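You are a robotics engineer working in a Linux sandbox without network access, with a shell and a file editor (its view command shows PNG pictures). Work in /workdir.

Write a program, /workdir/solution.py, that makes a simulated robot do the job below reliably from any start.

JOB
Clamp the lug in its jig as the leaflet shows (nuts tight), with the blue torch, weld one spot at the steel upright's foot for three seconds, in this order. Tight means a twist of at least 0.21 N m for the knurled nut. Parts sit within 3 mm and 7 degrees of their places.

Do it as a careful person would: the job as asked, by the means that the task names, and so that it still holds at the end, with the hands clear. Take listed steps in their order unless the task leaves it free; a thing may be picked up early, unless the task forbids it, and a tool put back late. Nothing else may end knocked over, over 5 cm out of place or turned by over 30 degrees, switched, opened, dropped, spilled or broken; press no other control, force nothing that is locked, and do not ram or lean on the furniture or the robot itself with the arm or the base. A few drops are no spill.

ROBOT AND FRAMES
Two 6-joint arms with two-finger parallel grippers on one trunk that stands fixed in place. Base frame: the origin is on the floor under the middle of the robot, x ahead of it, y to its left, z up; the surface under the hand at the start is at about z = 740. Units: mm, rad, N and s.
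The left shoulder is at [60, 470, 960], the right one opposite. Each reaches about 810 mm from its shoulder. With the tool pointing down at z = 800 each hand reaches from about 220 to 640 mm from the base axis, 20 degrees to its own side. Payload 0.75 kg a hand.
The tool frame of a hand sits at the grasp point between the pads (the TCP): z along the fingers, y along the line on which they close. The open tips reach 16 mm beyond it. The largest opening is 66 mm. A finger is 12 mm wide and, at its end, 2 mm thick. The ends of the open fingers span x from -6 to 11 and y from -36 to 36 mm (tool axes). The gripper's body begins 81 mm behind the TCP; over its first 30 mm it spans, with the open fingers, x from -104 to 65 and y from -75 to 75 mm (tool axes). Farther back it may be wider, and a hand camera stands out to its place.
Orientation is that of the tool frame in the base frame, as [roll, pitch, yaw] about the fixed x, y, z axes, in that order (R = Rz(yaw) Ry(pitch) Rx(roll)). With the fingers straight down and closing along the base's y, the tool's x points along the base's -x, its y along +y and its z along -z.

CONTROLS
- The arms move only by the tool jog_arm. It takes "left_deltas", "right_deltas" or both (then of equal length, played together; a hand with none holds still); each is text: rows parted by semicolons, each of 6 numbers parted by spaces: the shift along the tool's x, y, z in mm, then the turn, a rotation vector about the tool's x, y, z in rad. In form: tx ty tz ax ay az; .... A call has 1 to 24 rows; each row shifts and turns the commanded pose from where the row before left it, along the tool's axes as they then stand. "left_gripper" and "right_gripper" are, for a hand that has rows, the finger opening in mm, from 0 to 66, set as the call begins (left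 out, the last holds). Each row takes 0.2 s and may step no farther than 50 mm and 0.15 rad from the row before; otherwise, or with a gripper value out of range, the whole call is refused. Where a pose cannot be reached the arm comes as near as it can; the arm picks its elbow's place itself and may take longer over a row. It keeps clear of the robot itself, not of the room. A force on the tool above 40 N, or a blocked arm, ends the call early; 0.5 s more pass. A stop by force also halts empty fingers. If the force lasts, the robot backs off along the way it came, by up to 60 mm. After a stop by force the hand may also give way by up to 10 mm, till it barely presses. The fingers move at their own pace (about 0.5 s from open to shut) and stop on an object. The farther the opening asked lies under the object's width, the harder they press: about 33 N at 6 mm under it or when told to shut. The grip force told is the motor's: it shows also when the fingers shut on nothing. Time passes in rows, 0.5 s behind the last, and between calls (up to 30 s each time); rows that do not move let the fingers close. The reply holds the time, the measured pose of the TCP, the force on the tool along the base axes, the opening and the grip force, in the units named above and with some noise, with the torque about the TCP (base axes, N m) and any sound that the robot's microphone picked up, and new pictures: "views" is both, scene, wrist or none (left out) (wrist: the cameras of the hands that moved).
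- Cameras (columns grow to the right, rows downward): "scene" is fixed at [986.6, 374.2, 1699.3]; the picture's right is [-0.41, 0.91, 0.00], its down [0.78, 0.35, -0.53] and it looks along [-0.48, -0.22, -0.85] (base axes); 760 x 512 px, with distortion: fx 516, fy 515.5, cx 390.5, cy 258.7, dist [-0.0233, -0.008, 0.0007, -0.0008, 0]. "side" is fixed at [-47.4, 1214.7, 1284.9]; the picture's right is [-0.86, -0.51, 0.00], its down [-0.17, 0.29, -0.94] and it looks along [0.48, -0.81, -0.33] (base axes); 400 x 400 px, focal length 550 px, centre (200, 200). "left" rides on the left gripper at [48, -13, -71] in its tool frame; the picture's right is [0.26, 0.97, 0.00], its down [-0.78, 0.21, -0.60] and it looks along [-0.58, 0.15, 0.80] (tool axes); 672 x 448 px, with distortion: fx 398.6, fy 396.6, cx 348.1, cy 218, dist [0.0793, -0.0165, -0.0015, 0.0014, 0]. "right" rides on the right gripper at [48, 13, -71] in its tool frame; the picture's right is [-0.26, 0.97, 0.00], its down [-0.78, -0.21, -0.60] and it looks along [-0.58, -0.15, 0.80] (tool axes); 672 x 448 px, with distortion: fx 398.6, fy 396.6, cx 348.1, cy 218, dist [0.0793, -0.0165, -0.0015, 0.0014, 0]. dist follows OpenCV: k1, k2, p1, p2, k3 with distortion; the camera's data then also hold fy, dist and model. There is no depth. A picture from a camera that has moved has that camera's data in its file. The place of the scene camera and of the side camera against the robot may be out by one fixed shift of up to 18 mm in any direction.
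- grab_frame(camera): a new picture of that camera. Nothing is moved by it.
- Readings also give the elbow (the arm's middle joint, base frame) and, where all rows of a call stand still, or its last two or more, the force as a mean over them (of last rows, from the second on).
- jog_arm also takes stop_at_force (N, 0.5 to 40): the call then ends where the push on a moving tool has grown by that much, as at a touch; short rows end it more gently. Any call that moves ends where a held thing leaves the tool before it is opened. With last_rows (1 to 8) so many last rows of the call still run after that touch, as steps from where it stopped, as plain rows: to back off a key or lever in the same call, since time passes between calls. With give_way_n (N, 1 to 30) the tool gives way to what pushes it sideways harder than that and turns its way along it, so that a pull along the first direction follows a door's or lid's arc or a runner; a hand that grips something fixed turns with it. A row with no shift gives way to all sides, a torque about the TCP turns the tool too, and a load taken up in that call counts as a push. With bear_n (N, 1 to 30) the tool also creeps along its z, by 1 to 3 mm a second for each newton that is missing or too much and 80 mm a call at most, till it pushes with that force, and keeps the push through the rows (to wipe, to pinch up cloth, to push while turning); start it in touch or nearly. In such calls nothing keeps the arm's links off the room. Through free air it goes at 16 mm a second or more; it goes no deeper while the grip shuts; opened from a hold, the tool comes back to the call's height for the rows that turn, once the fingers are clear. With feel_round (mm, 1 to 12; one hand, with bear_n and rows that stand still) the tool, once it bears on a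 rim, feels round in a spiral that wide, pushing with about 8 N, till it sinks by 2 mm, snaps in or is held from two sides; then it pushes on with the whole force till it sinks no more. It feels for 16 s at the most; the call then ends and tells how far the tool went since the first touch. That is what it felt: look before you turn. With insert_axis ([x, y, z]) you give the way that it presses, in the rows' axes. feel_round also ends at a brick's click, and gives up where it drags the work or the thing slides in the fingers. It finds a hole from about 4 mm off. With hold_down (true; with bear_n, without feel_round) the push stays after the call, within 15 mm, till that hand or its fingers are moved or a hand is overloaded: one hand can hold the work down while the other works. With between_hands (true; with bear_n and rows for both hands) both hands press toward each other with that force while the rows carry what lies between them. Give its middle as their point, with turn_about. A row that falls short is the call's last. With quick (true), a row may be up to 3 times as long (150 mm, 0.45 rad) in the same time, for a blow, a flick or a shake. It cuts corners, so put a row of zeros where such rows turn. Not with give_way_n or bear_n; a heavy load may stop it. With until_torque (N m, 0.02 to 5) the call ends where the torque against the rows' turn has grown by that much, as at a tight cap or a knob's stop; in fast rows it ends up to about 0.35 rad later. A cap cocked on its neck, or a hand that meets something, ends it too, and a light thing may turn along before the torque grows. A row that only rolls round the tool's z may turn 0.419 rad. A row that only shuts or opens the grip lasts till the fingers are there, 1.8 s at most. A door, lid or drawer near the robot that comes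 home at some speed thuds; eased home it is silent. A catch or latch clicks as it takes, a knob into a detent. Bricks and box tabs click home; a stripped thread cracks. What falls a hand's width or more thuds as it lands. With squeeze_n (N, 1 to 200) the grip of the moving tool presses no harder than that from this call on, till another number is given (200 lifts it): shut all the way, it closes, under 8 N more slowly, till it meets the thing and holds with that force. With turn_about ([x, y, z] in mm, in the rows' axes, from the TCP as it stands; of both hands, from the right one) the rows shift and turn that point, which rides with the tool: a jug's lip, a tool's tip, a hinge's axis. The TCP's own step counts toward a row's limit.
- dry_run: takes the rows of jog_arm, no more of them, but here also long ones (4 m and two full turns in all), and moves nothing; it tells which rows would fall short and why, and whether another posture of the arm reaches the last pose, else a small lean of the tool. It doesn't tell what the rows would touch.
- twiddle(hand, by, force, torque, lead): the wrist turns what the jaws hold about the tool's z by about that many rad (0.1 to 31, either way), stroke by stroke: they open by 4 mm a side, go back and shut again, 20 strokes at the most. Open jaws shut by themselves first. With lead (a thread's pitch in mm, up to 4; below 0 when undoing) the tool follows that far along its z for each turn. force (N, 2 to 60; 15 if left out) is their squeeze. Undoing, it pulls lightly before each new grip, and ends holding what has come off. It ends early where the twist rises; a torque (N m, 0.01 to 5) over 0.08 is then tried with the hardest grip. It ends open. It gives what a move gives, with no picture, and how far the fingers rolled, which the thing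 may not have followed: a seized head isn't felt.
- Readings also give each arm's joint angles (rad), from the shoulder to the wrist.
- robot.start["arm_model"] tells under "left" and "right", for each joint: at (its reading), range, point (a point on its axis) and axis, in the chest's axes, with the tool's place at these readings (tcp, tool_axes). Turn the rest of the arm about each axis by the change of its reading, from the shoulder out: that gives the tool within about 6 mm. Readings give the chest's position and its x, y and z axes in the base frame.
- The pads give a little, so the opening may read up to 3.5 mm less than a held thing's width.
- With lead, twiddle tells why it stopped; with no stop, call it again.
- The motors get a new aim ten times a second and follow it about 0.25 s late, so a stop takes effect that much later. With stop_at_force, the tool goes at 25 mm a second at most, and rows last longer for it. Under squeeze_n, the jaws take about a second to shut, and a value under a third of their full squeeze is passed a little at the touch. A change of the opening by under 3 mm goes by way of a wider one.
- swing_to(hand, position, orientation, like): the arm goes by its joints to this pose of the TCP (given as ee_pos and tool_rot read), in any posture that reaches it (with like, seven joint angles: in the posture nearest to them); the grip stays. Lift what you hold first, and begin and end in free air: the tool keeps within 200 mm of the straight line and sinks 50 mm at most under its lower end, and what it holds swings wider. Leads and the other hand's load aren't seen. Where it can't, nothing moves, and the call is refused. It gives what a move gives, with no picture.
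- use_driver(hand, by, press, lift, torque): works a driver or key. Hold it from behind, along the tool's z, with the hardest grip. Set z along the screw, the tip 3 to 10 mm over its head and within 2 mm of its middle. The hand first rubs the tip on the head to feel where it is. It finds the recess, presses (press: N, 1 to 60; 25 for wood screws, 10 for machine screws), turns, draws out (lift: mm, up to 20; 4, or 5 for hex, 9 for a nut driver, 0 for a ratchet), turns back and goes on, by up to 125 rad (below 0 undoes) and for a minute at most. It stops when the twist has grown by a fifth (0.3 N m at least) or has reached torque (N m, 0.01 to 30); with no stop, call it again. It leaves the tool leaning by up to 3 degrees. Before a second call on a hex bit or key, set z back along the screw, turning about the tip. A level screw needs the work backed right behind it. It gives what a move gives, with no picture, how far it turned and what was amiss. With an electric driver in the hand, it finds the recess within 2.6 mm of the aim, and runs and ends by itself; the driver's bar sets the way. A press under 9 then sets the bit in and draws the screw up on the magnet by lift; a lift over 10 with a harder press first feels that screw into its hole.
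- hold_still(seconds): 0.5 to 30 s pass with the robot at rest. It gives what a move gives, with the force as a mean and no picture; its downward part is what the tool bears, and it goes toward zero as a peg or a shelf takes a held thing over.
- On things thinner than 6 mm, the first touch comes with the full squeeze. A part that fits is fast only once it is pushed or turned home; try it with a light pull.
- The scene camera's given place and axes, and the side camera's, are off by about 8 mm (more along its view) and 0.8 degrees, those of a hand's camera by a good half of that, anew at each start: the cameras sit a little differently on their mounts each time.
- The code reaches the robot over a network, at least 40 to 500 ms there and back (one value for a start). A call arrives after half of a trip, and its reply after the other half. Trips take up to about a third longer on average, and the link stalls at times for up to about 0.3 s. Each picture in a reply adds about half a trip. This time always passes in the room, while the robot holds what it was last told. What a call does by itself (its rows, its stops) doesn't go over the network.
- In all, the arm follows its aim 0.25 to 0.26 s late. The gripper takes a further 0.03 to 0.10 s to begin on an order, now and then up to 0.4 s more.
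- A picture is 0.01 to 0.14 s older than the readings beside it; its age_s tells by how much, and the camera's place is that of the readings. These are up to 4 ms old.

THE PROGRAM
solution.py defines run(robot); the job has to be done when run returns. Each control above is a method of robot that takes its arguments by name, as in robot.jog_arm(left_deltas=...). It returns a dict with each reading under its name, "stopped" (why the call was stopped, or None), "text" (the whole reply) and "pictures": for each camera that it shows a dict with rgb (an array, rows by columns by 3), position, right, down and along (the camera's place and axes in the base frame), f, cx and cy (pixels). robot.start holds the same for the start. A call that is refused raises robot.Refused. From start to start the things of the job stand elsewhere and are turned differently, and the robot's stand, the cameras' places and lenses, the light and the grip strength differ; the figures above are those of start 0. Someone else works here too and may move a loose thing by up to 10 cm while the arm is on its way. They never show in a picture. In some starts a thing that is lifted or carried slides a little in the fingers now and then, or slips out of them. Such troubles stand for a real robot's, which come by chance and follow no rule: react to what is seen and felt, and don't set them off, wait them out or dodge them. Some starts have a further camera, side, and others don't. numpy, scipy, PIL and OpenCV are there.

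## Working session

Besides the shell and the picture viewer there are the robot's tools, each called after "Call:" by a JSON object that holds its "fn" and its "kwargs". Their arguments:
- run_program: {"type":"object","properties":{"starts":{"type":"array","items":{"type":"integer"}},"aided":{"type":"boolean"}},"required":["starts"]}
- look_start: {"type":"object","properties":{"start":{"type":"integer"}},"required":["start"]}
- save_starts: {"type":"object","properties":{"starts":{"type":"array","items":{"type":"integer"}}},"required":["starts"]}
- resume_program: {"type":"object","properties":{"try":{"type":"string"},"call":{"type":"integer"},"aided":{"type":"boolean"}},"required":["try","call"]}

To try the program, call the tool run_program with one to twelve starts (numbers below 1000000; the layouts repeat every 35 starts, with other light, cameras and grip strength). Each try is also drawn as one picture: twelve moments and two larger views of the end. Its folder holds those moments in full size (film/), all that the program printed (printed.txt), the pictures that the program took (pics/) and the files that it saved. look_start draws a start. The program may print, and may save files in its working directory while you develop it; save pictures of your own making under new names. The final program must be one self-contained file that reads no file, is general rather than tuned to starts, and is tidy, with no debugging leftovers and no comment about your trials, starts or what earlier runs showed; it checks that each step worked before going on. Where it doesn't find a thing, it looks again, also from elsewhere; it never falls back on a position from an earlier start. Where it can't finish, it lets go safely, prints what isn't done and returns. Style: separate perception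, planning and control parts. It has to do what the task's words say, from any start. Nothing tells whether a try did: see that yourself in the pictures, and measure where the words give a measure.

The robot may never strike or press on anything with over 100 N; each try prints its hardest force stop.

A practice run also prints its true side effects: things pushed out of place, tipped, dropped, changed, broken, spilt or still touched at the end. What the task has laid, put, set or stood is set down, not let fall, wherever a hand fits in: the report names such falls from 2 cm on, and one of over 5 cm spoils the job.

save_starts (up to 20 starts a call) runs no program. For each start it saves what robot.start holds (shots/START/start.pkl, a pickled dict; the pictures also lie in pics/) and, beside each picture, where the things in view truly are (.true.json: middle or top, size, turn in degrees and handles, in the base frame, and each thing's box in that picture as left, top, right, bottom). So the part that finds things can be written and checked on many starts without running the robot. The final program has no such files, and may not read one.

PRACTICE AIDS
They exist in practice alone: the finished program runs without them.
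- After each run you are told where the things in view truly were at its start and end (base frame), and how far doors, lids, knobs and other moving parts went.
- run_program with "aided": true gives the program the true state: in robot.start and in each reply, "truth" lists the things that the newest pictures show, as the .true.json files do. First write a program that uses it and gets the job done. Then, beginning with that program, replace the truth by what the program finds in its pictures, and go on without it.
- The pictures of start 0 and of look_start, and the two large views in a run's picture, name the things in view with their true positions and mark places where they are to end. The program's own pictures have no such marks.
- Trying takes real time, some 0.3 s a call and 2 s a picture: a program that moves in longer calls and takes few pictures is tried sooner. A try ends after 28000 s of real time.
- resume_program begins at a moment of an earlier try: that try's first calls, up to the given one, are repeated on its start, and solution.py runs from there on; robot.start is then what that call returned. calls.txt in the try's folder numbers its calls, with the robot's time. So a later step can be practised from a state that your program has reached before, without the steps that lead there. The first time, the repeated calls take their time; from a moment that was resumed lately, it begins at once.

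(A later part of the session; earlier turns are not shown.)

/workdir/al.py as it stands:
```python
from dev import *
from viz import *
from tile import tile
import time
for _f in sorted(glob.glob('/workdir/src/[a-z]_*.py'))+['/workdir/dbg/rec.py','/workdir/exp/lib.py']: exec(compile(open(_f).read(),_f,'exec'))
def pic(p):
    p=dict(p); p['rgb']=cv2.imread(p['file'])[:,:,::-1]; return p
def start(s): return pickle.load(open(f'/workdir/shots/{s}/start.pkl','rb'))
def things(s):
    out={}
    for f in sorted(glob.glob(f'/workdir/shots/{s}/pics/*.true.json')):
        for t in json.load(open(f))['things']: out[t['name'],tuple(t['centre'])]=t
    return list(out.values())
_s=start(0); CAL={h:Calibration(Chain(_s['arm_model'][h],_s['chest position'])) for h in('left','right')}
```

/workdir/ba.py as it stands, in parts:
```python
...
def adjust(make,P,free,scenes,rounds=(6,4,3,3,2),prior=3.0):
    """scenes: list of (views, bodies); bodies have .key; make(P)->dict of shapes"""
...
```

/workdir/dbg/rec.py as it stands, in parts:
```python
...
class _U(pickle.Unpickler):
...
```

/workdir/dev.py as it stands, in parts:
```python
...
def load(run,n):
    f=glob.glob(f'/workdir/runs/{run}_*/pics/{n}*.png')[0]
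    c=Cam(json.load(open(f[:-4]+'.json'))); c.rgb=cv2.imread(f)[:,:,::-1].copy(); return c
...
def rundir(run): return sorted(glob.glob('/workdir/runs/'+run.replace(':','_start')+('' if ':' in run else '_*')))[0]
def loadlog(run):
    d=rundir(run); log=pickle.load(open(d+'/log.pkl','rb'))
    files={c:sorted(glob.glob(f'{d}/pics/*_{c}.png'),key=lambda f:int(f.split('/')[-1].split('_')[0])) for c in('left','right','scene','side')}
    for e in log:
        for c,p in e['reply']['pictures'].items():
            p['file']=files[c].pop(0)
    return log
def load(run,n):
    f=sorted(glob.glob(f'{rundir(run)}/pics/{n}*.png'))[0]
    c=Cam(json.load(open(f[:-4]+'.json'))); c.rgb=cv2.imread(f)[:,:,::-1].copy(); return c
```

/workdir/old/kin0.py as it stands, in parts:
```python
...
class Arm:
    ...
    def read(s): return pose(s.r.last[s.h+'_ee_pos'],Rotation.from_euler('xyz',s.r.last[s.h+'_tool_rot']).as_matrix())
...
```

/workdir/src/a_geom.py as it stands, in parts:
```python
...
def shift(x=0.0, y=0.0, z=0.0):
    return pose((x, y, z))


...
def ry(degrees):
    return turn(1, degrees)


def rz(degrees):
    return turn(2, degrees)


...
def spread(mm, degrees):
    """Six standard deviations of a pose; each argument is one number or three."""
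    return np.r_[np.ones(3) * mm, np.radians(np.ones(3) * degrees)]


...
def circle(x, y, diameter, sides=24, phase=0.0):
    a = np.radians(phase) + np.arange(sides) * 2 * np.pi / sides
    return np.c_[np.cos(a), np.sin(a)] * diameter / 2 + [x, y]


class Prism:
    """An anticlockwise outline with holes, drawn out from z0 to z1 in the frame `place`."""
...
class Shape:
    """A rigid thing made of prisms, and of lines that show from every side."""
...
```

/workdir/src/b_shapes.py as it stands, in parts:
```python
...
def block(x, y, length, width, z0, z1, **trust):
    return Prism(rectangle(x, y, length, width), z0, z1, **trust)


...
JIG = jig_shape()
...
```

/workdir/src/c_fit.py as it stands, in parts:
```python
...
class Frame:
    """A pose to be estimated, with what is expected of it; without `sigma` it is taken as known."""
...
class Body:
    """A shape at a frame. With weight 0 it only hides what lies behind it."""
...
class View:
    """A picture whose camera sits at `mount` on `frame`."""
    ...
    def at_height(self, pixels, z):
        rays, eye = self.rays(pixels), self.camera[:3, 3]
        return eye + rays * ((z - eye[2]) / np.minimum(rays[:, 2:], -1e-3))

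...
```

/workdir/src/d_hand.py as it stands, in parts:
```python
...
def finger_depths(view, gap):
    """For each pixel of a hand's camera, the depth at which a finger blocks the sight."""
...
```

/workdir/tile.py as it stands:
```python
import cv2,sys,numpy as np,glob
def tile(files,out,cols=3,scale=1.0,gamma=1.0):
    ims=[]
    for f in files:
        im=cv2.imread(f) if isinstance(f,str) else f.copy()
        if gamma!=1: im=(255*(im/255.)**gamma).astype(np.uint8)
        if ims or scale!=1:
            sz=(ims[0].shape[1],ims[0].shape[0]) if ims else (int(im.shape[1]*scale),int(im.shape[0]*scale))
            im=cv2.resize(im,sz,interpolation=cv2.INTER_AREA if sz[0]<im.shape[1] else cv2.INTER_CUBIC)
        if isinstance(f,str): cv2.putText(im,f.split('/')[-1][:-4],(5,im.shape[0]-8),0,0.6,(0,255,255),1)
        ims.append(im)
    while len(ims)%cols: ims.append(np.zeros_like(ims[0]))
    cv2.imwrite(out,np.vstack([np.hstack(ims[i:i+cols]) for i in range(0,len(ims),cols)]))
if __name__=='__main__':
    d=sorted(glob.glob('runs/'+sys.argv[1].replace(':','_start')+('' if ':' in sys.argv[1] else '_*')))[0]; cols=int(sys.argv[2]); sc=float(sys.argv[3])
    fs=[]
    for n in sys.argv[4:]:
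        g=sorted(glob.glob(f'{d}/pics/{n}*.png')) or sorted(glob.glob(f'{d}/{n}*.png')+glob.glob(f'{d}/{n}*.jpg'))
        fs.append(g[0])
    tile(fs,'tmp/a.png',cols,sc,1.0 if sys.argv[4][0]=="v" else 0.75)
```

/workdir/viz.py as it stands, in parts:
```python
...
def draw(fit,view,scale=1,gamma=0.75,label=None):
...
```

View /workdir/tmp/a.png

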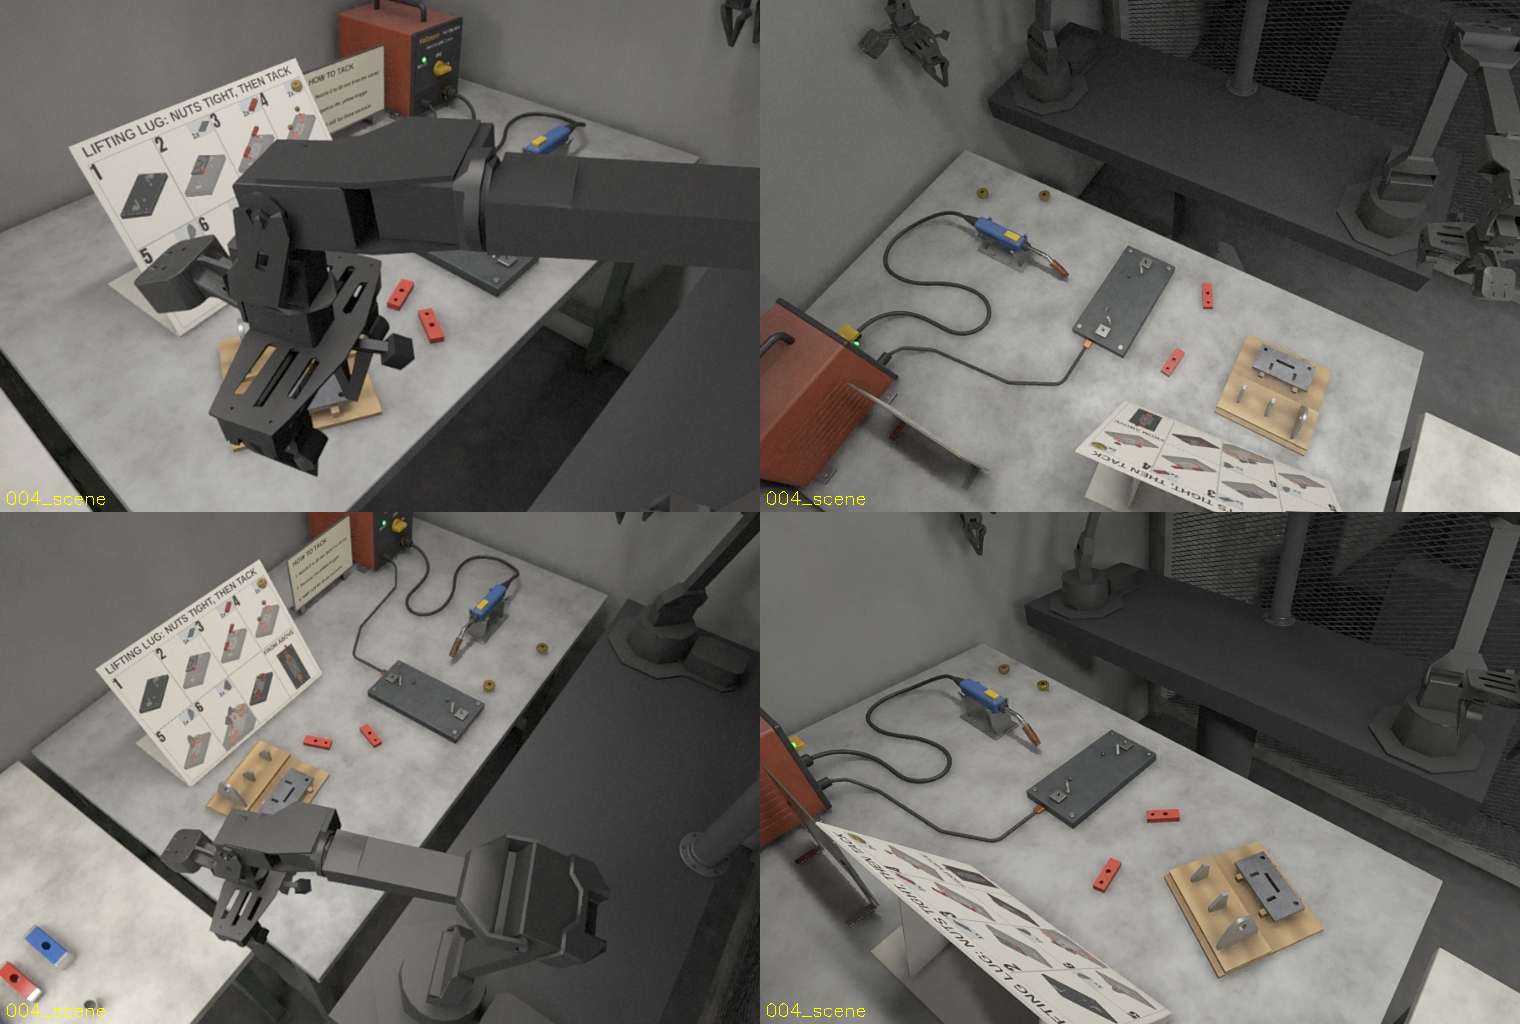

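```bash
cd /workdir; ls runs/009_start9/pics/*right.png | xargs -n1 basename | tr '\n' ' '; python3 - <<'E'
from al import *
fs=sorted(glob.glob(f'runs/009_start9/pics/*right.png'))[-13:]; del fs[8]
tile(fs,'tmp/a.png',3,.9,.7)
E
```

```text
000_right.png 006_right.png 009_right.png 011_right.png 012_right.png 016_right.png 019_right.png 021_right.png 023_right.png 027_right.png 029_right.png 032_right.png 034_right.png 036_right.png 037_right.png 040_right.png 042_right.png 045_right.png 049_right.png 
```

View /workdir/tmp/a.png

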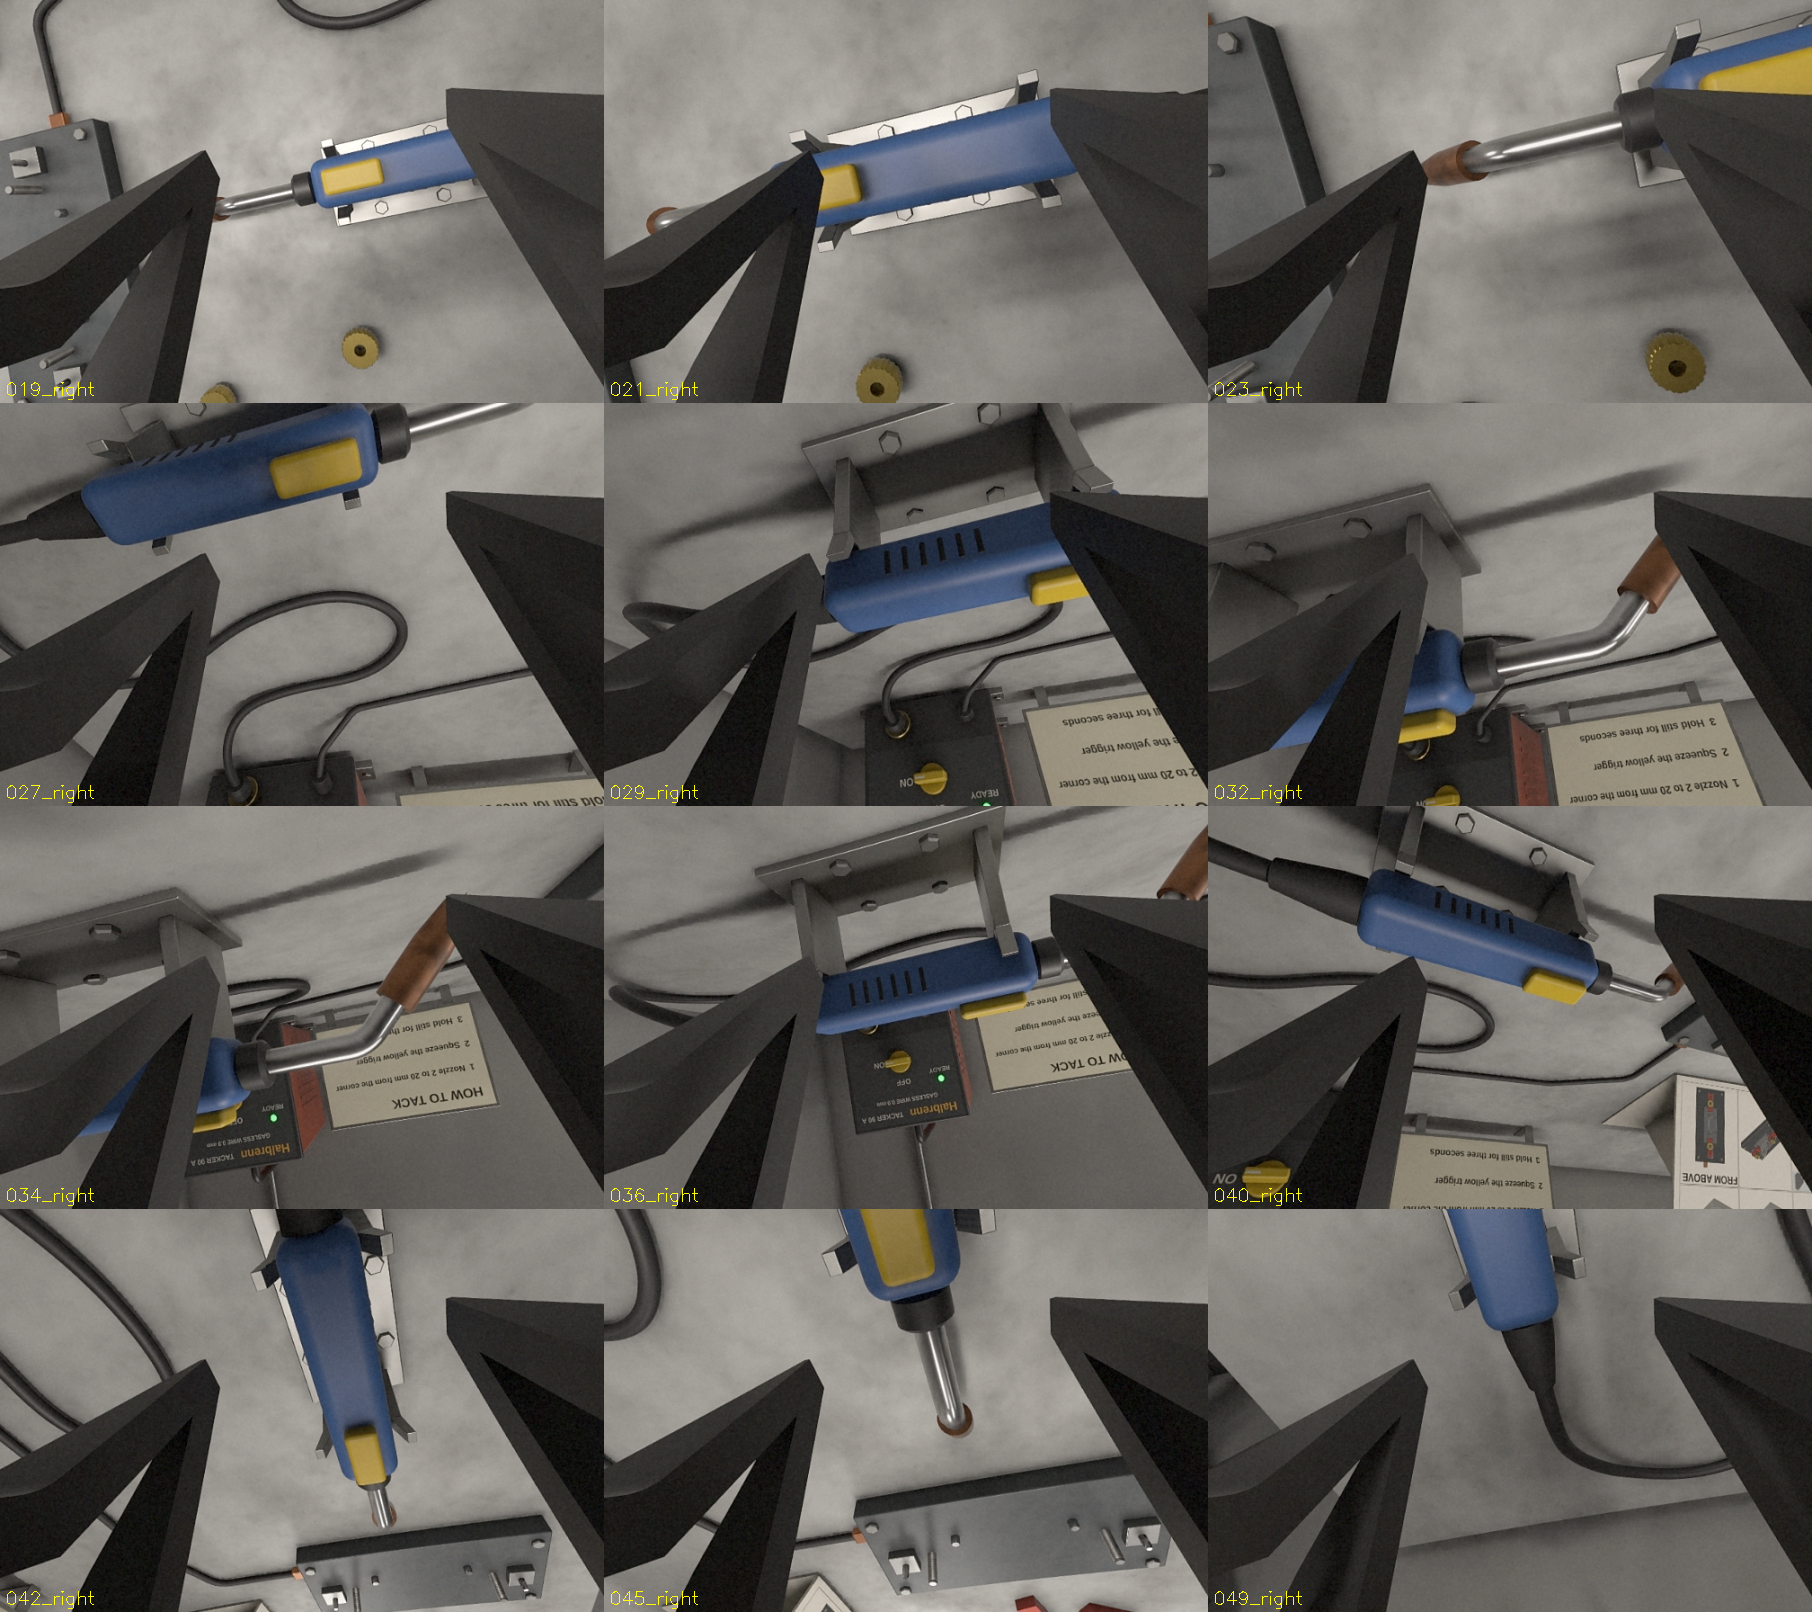

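```bash
cd /workdir; cat >> al.py <<'E'
def state(run,n): 
    return _U(open(glob.glob(rundir(run)+f'/state_{n:04d}_*')[0],'rb')).load()
exec('def adjust'+open('/workdir/ba.py').read().split('def adjust')[1])
E
cat > tmp/f.py <<'E'
from al import *
def rounded(w,h,r):
    a=np.radians(np.arange(0,91,15)); return np.vstack([np.c_[np.cos(a+k*np.pi/2),np.sin(a+k*np.pi/2)]*r+np.array(s)*[w/2-r,h/2-r] for k,s in enumerate([(1,1),(-1,1),(-1,-1),(1,-1)])])
P=dict(x0=-113,x1=22,r=7,w=32,tl=34,tw=18,tz=23,cd=20,c1=34,nd=11,n1=82,bx=88,ba=45,z0=24,z1=50,z2=72,zd=16,ze=12,sx=-47,sl=125,sw=62,st=4,f0=-100,f1=6,fy=24,fz=70,fw=5,fl=8)
def make(P):
    g=type('G',(),P); A=ry(90); N=shift(g.bx)@ry(90+g.ba)
    T=Shape(Prism(rounded(32,g.w,g.r),g.x0+6,g.x1-6,place=A,top=0,foot=0),Prism(rounded(24,24,4),g.x0+1,g.x1-1,place=A,sides=0,top=.3,foot=.3),block(0,0,g.tl,g.tw,16,g.tz,sides=0),Prism(circle(0,0,g.cd),g.x1,g.c1,place=A,foot=0),Prism(circle(0,0,g.nd),g.c1,g.n1,place=A,top=0),Prism(circle(0,0,g.zd),g.z0,g.z1,place=N,top=0),Prism(circle(0,0,g.ze),g.z2-3,g.z2,place=N,foot=0))
    S=Shape(block(g.sx,0,g.sl,g.sw,0,g.st,foot=.5),*[block(x,y,g.fl,g.fw,g.fz-3,g.fz,foot=0,sides=0) for x in(g.f0,g.f1) for y in(-g.fy,g.fy)])
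    return dict(torch=T,stand=S)
S=make(P); scenes=[]
for run,n in(('009:9',40),('009:10',41)):
    L,R,W=state(run,n); log={e['n']:e for e in loadlog(run)}; c=W['torch']; F0=shift(c[0],round(c[1],-1),740)@rz(90)
    bs=[Body(S['torch'],Frame(F0@shift(0,0,76))),Body(S['stand'],Frame(F0)),Body(JIG,Frame(shift(c[0]-20,round(c[1],-1)+280,740)))]; bs[0].key='torch'; bs[1].key='stand'; vs=[]
    for k,T in W['views']:
        v=View(pic(log[k]['reply']['pictures']['right']),Frame(T,spread(2,.4)),R.mount); v.sight=finger_depths(v,66); vs.append(v)
    scenes.append((vs,bs))
fits=adjust(make,P,list(P),scenes,(20,16,12,10,8,6,4,4,3,3),6)
tile([draw(fits[0],v) for i,v in enumerate(scenes[0][0]) if i in(1,2,4,6,7,10)],'tmp/a.png',3,.95)
v=scenes[0][0][-1]; print(v.at_height([(270,405),(560,345)],740))
v=scenes[0][0][9]; print(v.at_height([(440,352),(490,385)],740))
E
python3 - < tmp/f.py
```

```text
x0=-113.23(0.33), x1=21.26(0.22), r=8.78(0.15), w=32.19(0.09), tl=35.08(0.16), tw=15.65(0.07), tz=21.96(0.08), cd=21.85(0.10), c1=37.23(0.11), nd=11.71(0.07), n1=79.24(4.78), bx=83.74(0.32), ba=44.82(0.33), z0=27.34(0.28), z1=49.88(5.54), z2=70.82(0.60), zd=17.87(0.10), ze=14.11(0.44), sx=-47.69(0.14), sl=124.01(0.21), sw=68.08(0.11), st=5.33(0.07), f0=-100.11(0.24), f1=6.74(0.17), fy=23.42(0.11), fz=67.89(0.24), fw=5.20(0.22), fl=4.17(0.23)
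[[ 397.96 -683.58  740.  ]
 [ 686.75 -653.65  740.  ]]
[[ 938.84   72.    740.  ]
 [1051.88  272.99  740.  ]]
```

View /workdir/tmp/a.png

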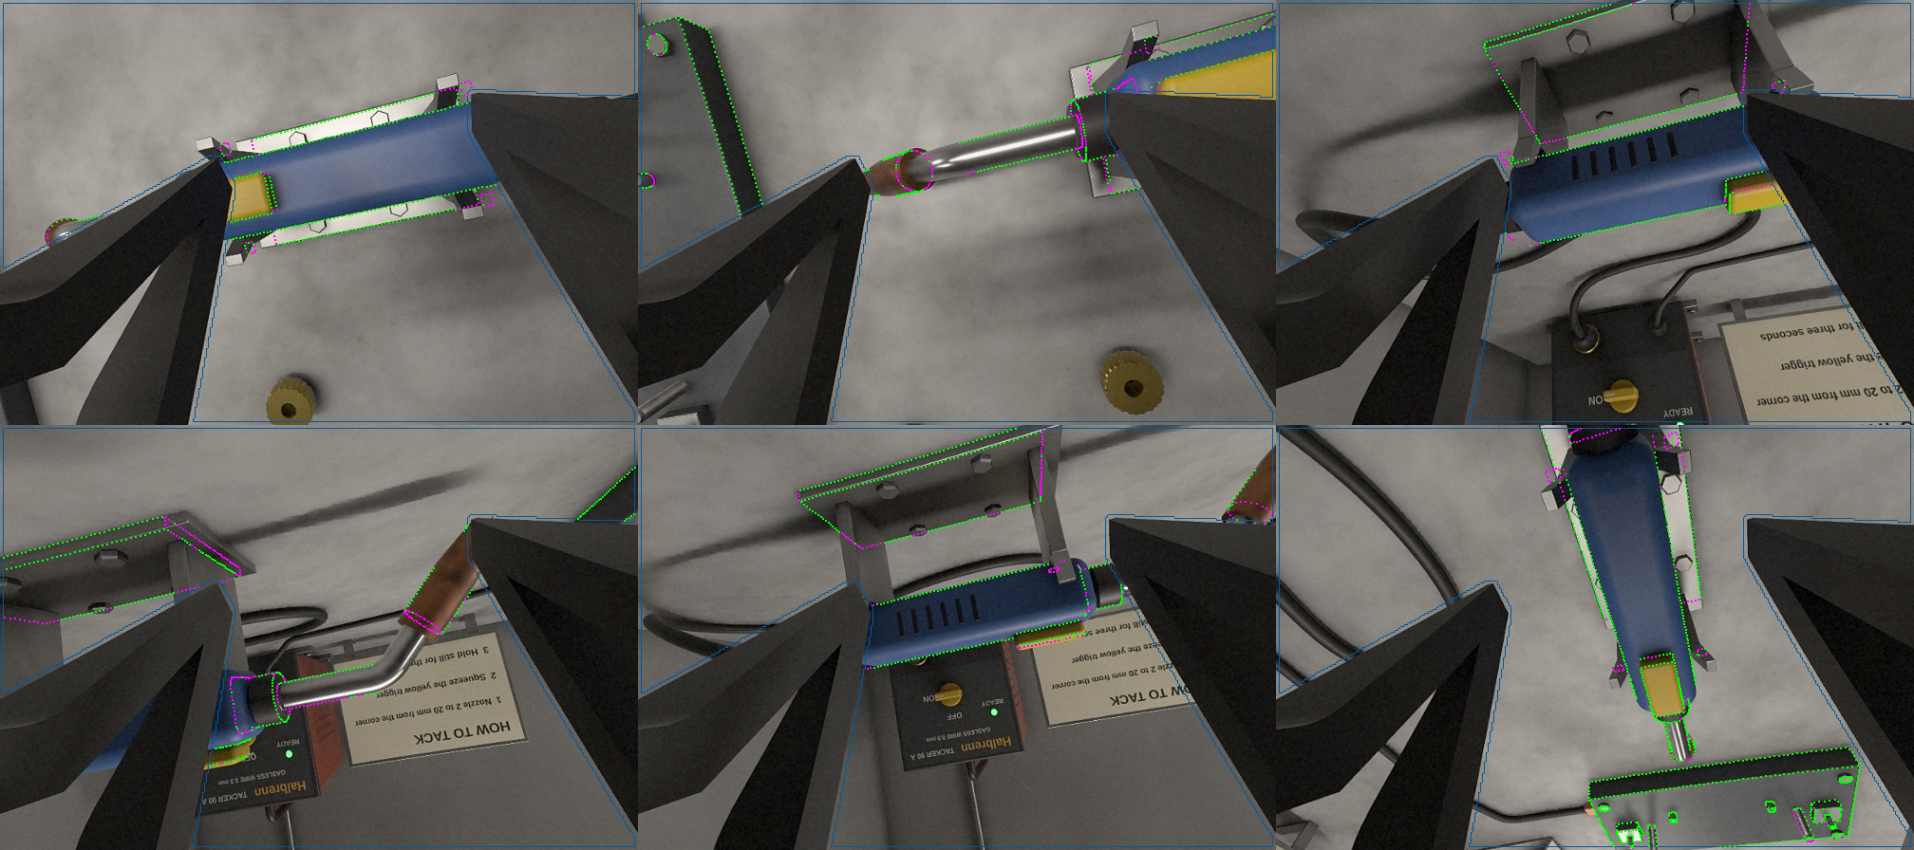

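```bash
cd /workdir; ls -la . src exp dbg tmp; wc -l src/*.py exp/*.py dbg/*.py *.py
```

```text
.:
total 124
drwxr-xr-x 11 agent agent  4096 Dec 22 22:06 .
drwxr-xr-x 22 root  root   4096 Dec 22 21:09 ..
-rw-r--r--  1 agent agent   855 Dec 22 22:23 al.py
-rw-r--r--  1 agent agent  2153 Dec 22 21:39 ba.py
-rw-r--r--  1 agent agent   847 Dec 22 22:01 build.py
drwxr-xr-x  2 agent agent  4096 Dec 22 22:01 dbg
-rw-r--r--  1 agent agent  1705 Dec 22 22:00 dev.py
drwxr-xr-x  2 agent agent  4096 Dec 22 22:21 exp
drwxr-xr-x  2 agent agent  4096 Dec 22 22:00 old
drwxr-xr-x  2 agent agent  4096 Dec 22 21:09 pics
drwxr-xr-x 13 agent agent  4096 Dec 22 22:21 runs
drwxr-xr-x 37 agent agent  4096 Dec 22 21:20 shots
-rw-r--r--  1 agent agent  3445 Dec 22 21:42 shp.py
-rw-r--r--  1 agent agent 46026 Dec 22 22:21 solution.py
drwxr-xr-x  2 agent agent  4096 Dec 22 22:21 src
drwxr-xr-x  3 agent agent  4096 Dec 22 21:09 start0
-rw-r--r--  1 agent agent  1179 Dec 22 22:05 tile.py
drwxr-xr-x  2 agent agent  4096 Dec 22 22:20 tmp
-rw-r--r--  1 agent agent  2130 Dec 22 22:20 viz.py

dbg:
total 12
drwxr-xr-x  2 agent agent 4096 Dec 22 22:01 .
drwxr-xr-x 11 agent agent 4096 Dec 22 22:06 ..
-rw-r--r--  1 agent agent 2483 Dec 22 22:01 rec.py

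exp:
total 36
drwxr-xr-x  2 agent agent 4096 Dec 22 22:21 .
drwxr-xr-x 11 agent agent 4096 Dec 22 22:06 ..
-rw-r--r--  1 agent agent 2188 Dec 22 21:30 e2.py
-rw-r--r--  1 agent agent 2042 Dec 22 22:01 e3.py
-rw-r--r--  1 agent agent 1315 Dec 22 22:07 e4.py
-rw-r--r--  1 agent agent  996 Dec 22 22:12 e5.py
-rw-r--r--  1 agent agent  890 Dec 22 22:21 e6.py
-rw-r--r--  1 agent agent 4370 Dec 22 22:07 lib.py

src:
total 60
drwxr-xr-x  2 agent agent  4096 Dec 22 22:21 .
drwxr-xr-x 11 agent agent  4096 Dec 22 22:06 ..
-rw-r--r--  1 agent agent  5661 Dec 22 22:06 a_geom.py
-rw-r--r--  1 agent agent  2329 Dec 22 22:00 b_shapes.py
-rw-r--r--  1 agent agent 12809 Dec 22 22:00 c_fit.py
-rw-r--r--  1 agent agent  3471 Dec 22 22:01 d_hand.py
-rw-r--r--  1 agent agent  6400 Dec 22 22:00 e_model.py
-rw-r--r--  1 agent agent  2225 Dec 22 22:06 g_plan.py
-rw-r--r--  1 agent agent  5372 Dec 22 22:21 h_arm.py

tmp:
total 15260
drwxr-xr-x  2 agent agent    4096 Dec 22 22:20 .
drwxr-xr-x 11 agent agent    4096 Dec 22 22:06 ..
-rw-r--r--  1 agent agent    1376 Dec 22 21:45 P.json
-rw-r--r--  1 agent agent 2296276 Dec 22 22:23 a.png
-rw-r--r--  1 agent agent  966977 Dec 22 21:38 b.png
-rw-r--r--  1 agent agent   12072 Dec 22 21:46 cal.pkl
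-rw-r--r--  1 agent agent    1857 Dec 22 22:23 f.py
-rw-r--r--  1 agent agent    2048 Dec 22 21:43 g.py
-rw-r--r--  1 agent agent     709 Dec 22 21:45 h.py
-rw-r--r--  1 agent agent 4132811 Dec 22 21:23 sc0.png
-rw-r--r--  1 agent agent 4194401 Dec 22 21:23 sc1.png
-rw-r--r--  1 agent agent 3986460 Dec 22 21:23 sc2.png
   158 src/a_geom.py
    51 src/b_shapes.py
   244 src/c_fit.py
    62 src/d_hand.py
   138 src/e_model.py
    43 src/g_plan.py
   115 src/h_arm.py
    45 exp/e2.py
    34 exp/e3.py
    21 exp/e4.py
    20 exp/e5.py
    12 exp/e6.py
    63 exp/lib.py
    47 dbg/rec.py
    17 al.py
    35 ba.py
    14 build.py
    32 dev.py
    46 shp.py
   935 solution.py
    20 tile.py
    30 viz.py
  2182 total
```

```bash
cd /workdir; cat src/a_geom.py src/b_shapes.py
```

```text
import itertools

import cv2
import numpy as np
from scipy.linalg import block_diag, cho_factor, cho_solve
from scipy.spatial import ConvexHull
from scipy.spatial.transform import Rotation


# ======================================================================================
# Geometry: poses are 4 x 4 matrices, lengths are in mm
# ======================================================================================

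def pose(position=(0, 0, 0), rotation=None):
    T = np.eye(4)
    T[:3, 3] = position
    if rotation is not None:
        T[:3, :3] = rotation
    return T


def shift(x=0.0, y=0.0, z=0.0):
    return pose((x, y, z))


def turn(axis, degrees):
    """A turn about the x (0), y (1) or z (2) axis."""
    c, s = np.cos(np.radians(degrees)), np.sin(np.radians(degrees))
    i, j = (axis + 1) % 3, (axis + 2) % 3
    T = np.eye(4)
    T[i, i], T[i, j], T[j, i], T[j, j] = c, -s, s, c
    return T


def rx(degrees):
    return turn(0, degrees)


def ry(degrees):
    return turn(1, degrees)


def rz(degrees):
    return turn(2, degrees)


def inv(T):
    return pose(-T[:3, :3].T @ T[:3, 3], T[:3, :3].T)


def apply(T, points):
    return np.asarray(points, float) @ T[:3, :3].T + T[:3, 3]


def to_step(T):
    """A pose as six numbers: its shift and its rotation vector."""
    return np.r_[T[:3, 3], Rotation.from_matrix(T[:3, :3]).as_rotvec()]


def from_step(step):
    return pose(step[:3], Rotation.from_rotvec(step[3:]).as_matrix())


def apart(A, B):
    """The distance (mm) and the angle (degrees) between two poses."""
    step = to_step(inv(A) @ B)
    return np.linalg.norm(step[:3]), np.degrees(np.linalg.norm(step[3:]))


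def bearing(vector):
    return np.degrees(np.arctan2(vector[1], vector[0]))


def wrap(degrees):
    return (degrees + 180.0) % 360.0 - 180.0


def unit(vectors):
    vectors = np.asarray(vectors, float)
    return vectors / np.maximum(np.linalg.norm(vectors, axis=-1, keepdims=True), 1e-9)


def spread(mm, degrees):
    """Six standard deviations of a pose; each argument is one number or three."""
    return np.r_[np.ones(3) * mm, np.radians(np.ones(3) * degrees)]


def rectangle(x, y, length, width):
    return np.array([[-1, -1], [1, -1], [1, 1], [-1, 1]]) * [length / 2, width / 2] + [x, y]


def circle(x, y, diameter, sides=24, phase=0.0):
    a = np.radians(phase) + np.arange(sides) * 2 * np.pi / sides
    return np.c_[np.cos(a), np.sin(a)] * diameter / 2 + [x, y]


class Prism:
    """An anticlockwise outline with holes, drawn out from z0 to z1 in the frame `place`."""

    CELL = 0.25

    def __init__(self, outline, z0, z1, holes=(), place=np.eye(4), top=1.0, foot=1.0, sides=1.0):
        self.rings = [np.asarray(outline, float)] + [np.asarray(h, float)[::-1] for h in holes]
        self.place = place
        self.trust = (top, foot, sides)
        self.low = np.r_[self.rings[0].min(0), z0]
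        self.high = np.r_[self.rings[0].max(0), z1]
        size = np.ceil((self.high - self.low)[1::-1] / self.CELL).astype(int) + 1
        filled = np.zeros(size, np.uint8)
        cv2.fillPoly(filled, [np.round((r - self.low[:2]) / self.CELL).astype(np.int32) for r in self.rings], 1)
        self.filled = cv2.erode(filled, np.ones((3, 3), np.uint8), borderValue=0) > 0

    def edges(self):
        """Rows of: start, end, the two faces' normals, whether it is only a contour, and its weight."""
        rows, up = [], np.array([0.0, 0.0, 1.0])
        top, foot, sides = self.trust
        for ring in self.rings:
            corners = np.c_[ring, np.zeros(len(ring))]
            normals = np.cross(unit(np.roll(corners, -1, 0) - corners), up)
            for a, b, n, before in zip(corners, np.roll(corners, -1, 0), normals, np.roll(normals, 1, 0)):
                low, high = up * self.low[2], up * self.high[2]
                rows.append(np.r_[a + high, b + high, n, up, 0, top])
                rows.append(np.r_[a + low, b + low, n, -up, 0, foot])
                rows.append(np.r_[a + low, a + high, n, before, n @ before > 0.95, sides])
        rows = np.array([row for row in rows if row[13] > 0]).reshape(-1, 14)
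        for k in range(0, 12, 3):
            rows[:, k:k + 3] = rows[:, k:k + 3] @ self.place[:3, :3].T + self.place[:3, 3] * (k < 6)
        return rows

    def holds(self, points):
        """Which points (in the prism's own frame) lie in its material."""
        inside = np.all((points > self.low + 0.1) & (points < self.high - 0.1), axis=-1)
        cells = np.round((points[inside][:, :2] - self.low[:2]) / self.CELL).astype(int)
        inside[inside] = self.filled[cells[:, 1], cells[:, 0]]
        return inside

    def hides(self, eye, points):
        """Which points the prism hides from the eye."""
        back = inv(self.place)
        eye, points = apply(back, eye), apply(back, points)
        ways = eye - points + 1e-9
        a, b = (self.low - points) / ways, (self.high - points) / ways
        first, last = np.minimum(a, b).max(1).clip(0), np.maximum(a, b).min(1).clip(None, 1)
        hidden = last > first + 1e-4
        if hidden.any():
            t = first[hidden, None] + (last - first)[hidden, None] * np.linspace(0.03, 0.97, 14)
            hidden[hidden] = self.holds(points[hidden, None] + t[..., None] * ways[hidden, None]).any(1)
        return hidden


class Shape:
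    """A rigid thing made of prisms, and of lines that show from every side."""

    def __init__(self, *prisms, lines=()):
        self.prisms = prisms
        self.edges = np.vstack([p.edges() for p in prisms] + [np.r_[a, b, 0, 0, 1, 0, 0, -1, 0, 1] for a, b in lines])
        self.size = np.linalg.norm(self.edges[:, :3], axis=1).max()

# ======================================================================================
# The things of the job. Each frame has z up and its origin on the face that the thing rests on.
# ======================================================================================

TABLE = 740.0
JIG_TOP = 20.0
PLATE_TOP = JIG_TOP + 8.0
STUD_X, STUD_TOP = 74.0, JIG_TOP + 27.5


def block(x, y, length, width, z0, z1, **trust):
    return Prism(rectangle(x, y, length, width), z0, z1, **trust)


def peg(x, y, diameter, flat, z0, z1):
    """A pin whose chamfer leaves a flat top."""
    return [Prism(circle(x, y, diameter), z0, z1 - 0.8, top=0, foot=0.3, sides=0.6),
            Prism(circle(x, y, flat), z1 - 0.8, z1, foot=0, sides=0)]


def jig_shape():
    prisms = [block(0, 0, 249.6, 129.6, 0, JIG_TOP - 0.9, foot=0.4)]
    for end in (-1, 1):
        prisms += peg(48 * end, -19, 7.6, 6.2, JIG_TOP, JIG_TOP + 7)
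        prisms += peg(STUD_X * end, 0, 7.7, 6.4, JIG_TOP, STUD_TOP)
        prisms += peg(98 * end, 0, 5.9, 4.8, PLATE_TOP, JIG_TOP + 18.7)
        prisms += [block(98 * end, 0, 23.0, 25.2, JIG_TOP, PLATE_TOP - 0.2, foot=0.4)]
        prisms += [Prism(circle(112.3 * end, y, 10.2), JIG_TOP, JIG_TOP + 3.6, top=0.5, foot=0, sides=0)
                   for y in (-52.4, 52.4)]
    return Shape(*prisms)


def upright_shape():
    arc = np.radians(np.linspace(21, 159, 13))
    side = np.array([(20, -7), (20, 0), (35, 0), (35, 12.5)])
    outline = np.vstack([side, 21.8 * np.c_[np.cos(arc), np.sin(arc)] + [0, 43.2], side[::-1] * [-1, 1]])
    return Shape(Prism(outline, -3, 3, [circle(0, 44.0, 16.3)], rx(90)))


JIG = jig_shape()
BOARD = Shape(block(0, 0, 190, 190, 0, 7.7), block(0, 45, 190, 80, 7.7, 16.2))
PLATE = Shape(Prism(rectangle(0, 0, 120, 58), 0, 8, foot=0.5, holes=[
    circle(-48, -19, 8.6), circle(48, -19, 8.6), rectangle(0, -6, 40.6, 6.6),
    rectangle(-25, 12, 6.6, 16.6), rectangle(25, 12, 6.6, 16.6)]))
CLAMP = Shape(Prism(rectangle(0, 0, 62, 22), 0, 12, [circle(-4, 0, 9), circle(20, 0, 7)]))
NUT = Shape(Prism(circle(0, 0, 29.0), 6, 18, [circle(0, 0, 9.2)]), Prism(circle(0, 0, 16.4), 0, 6, top=0))
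UPRIGHT = upright_shape()
GUSSET = Shape(Prism([(-15, 0), (-8, 0), (-8, -7), (8, -7), (8, 0), (15, 0), (15, 10.5), (-5, 37), (-15, 37)],
                     -3, 3, place=rz(90) @ rx(90)))
```

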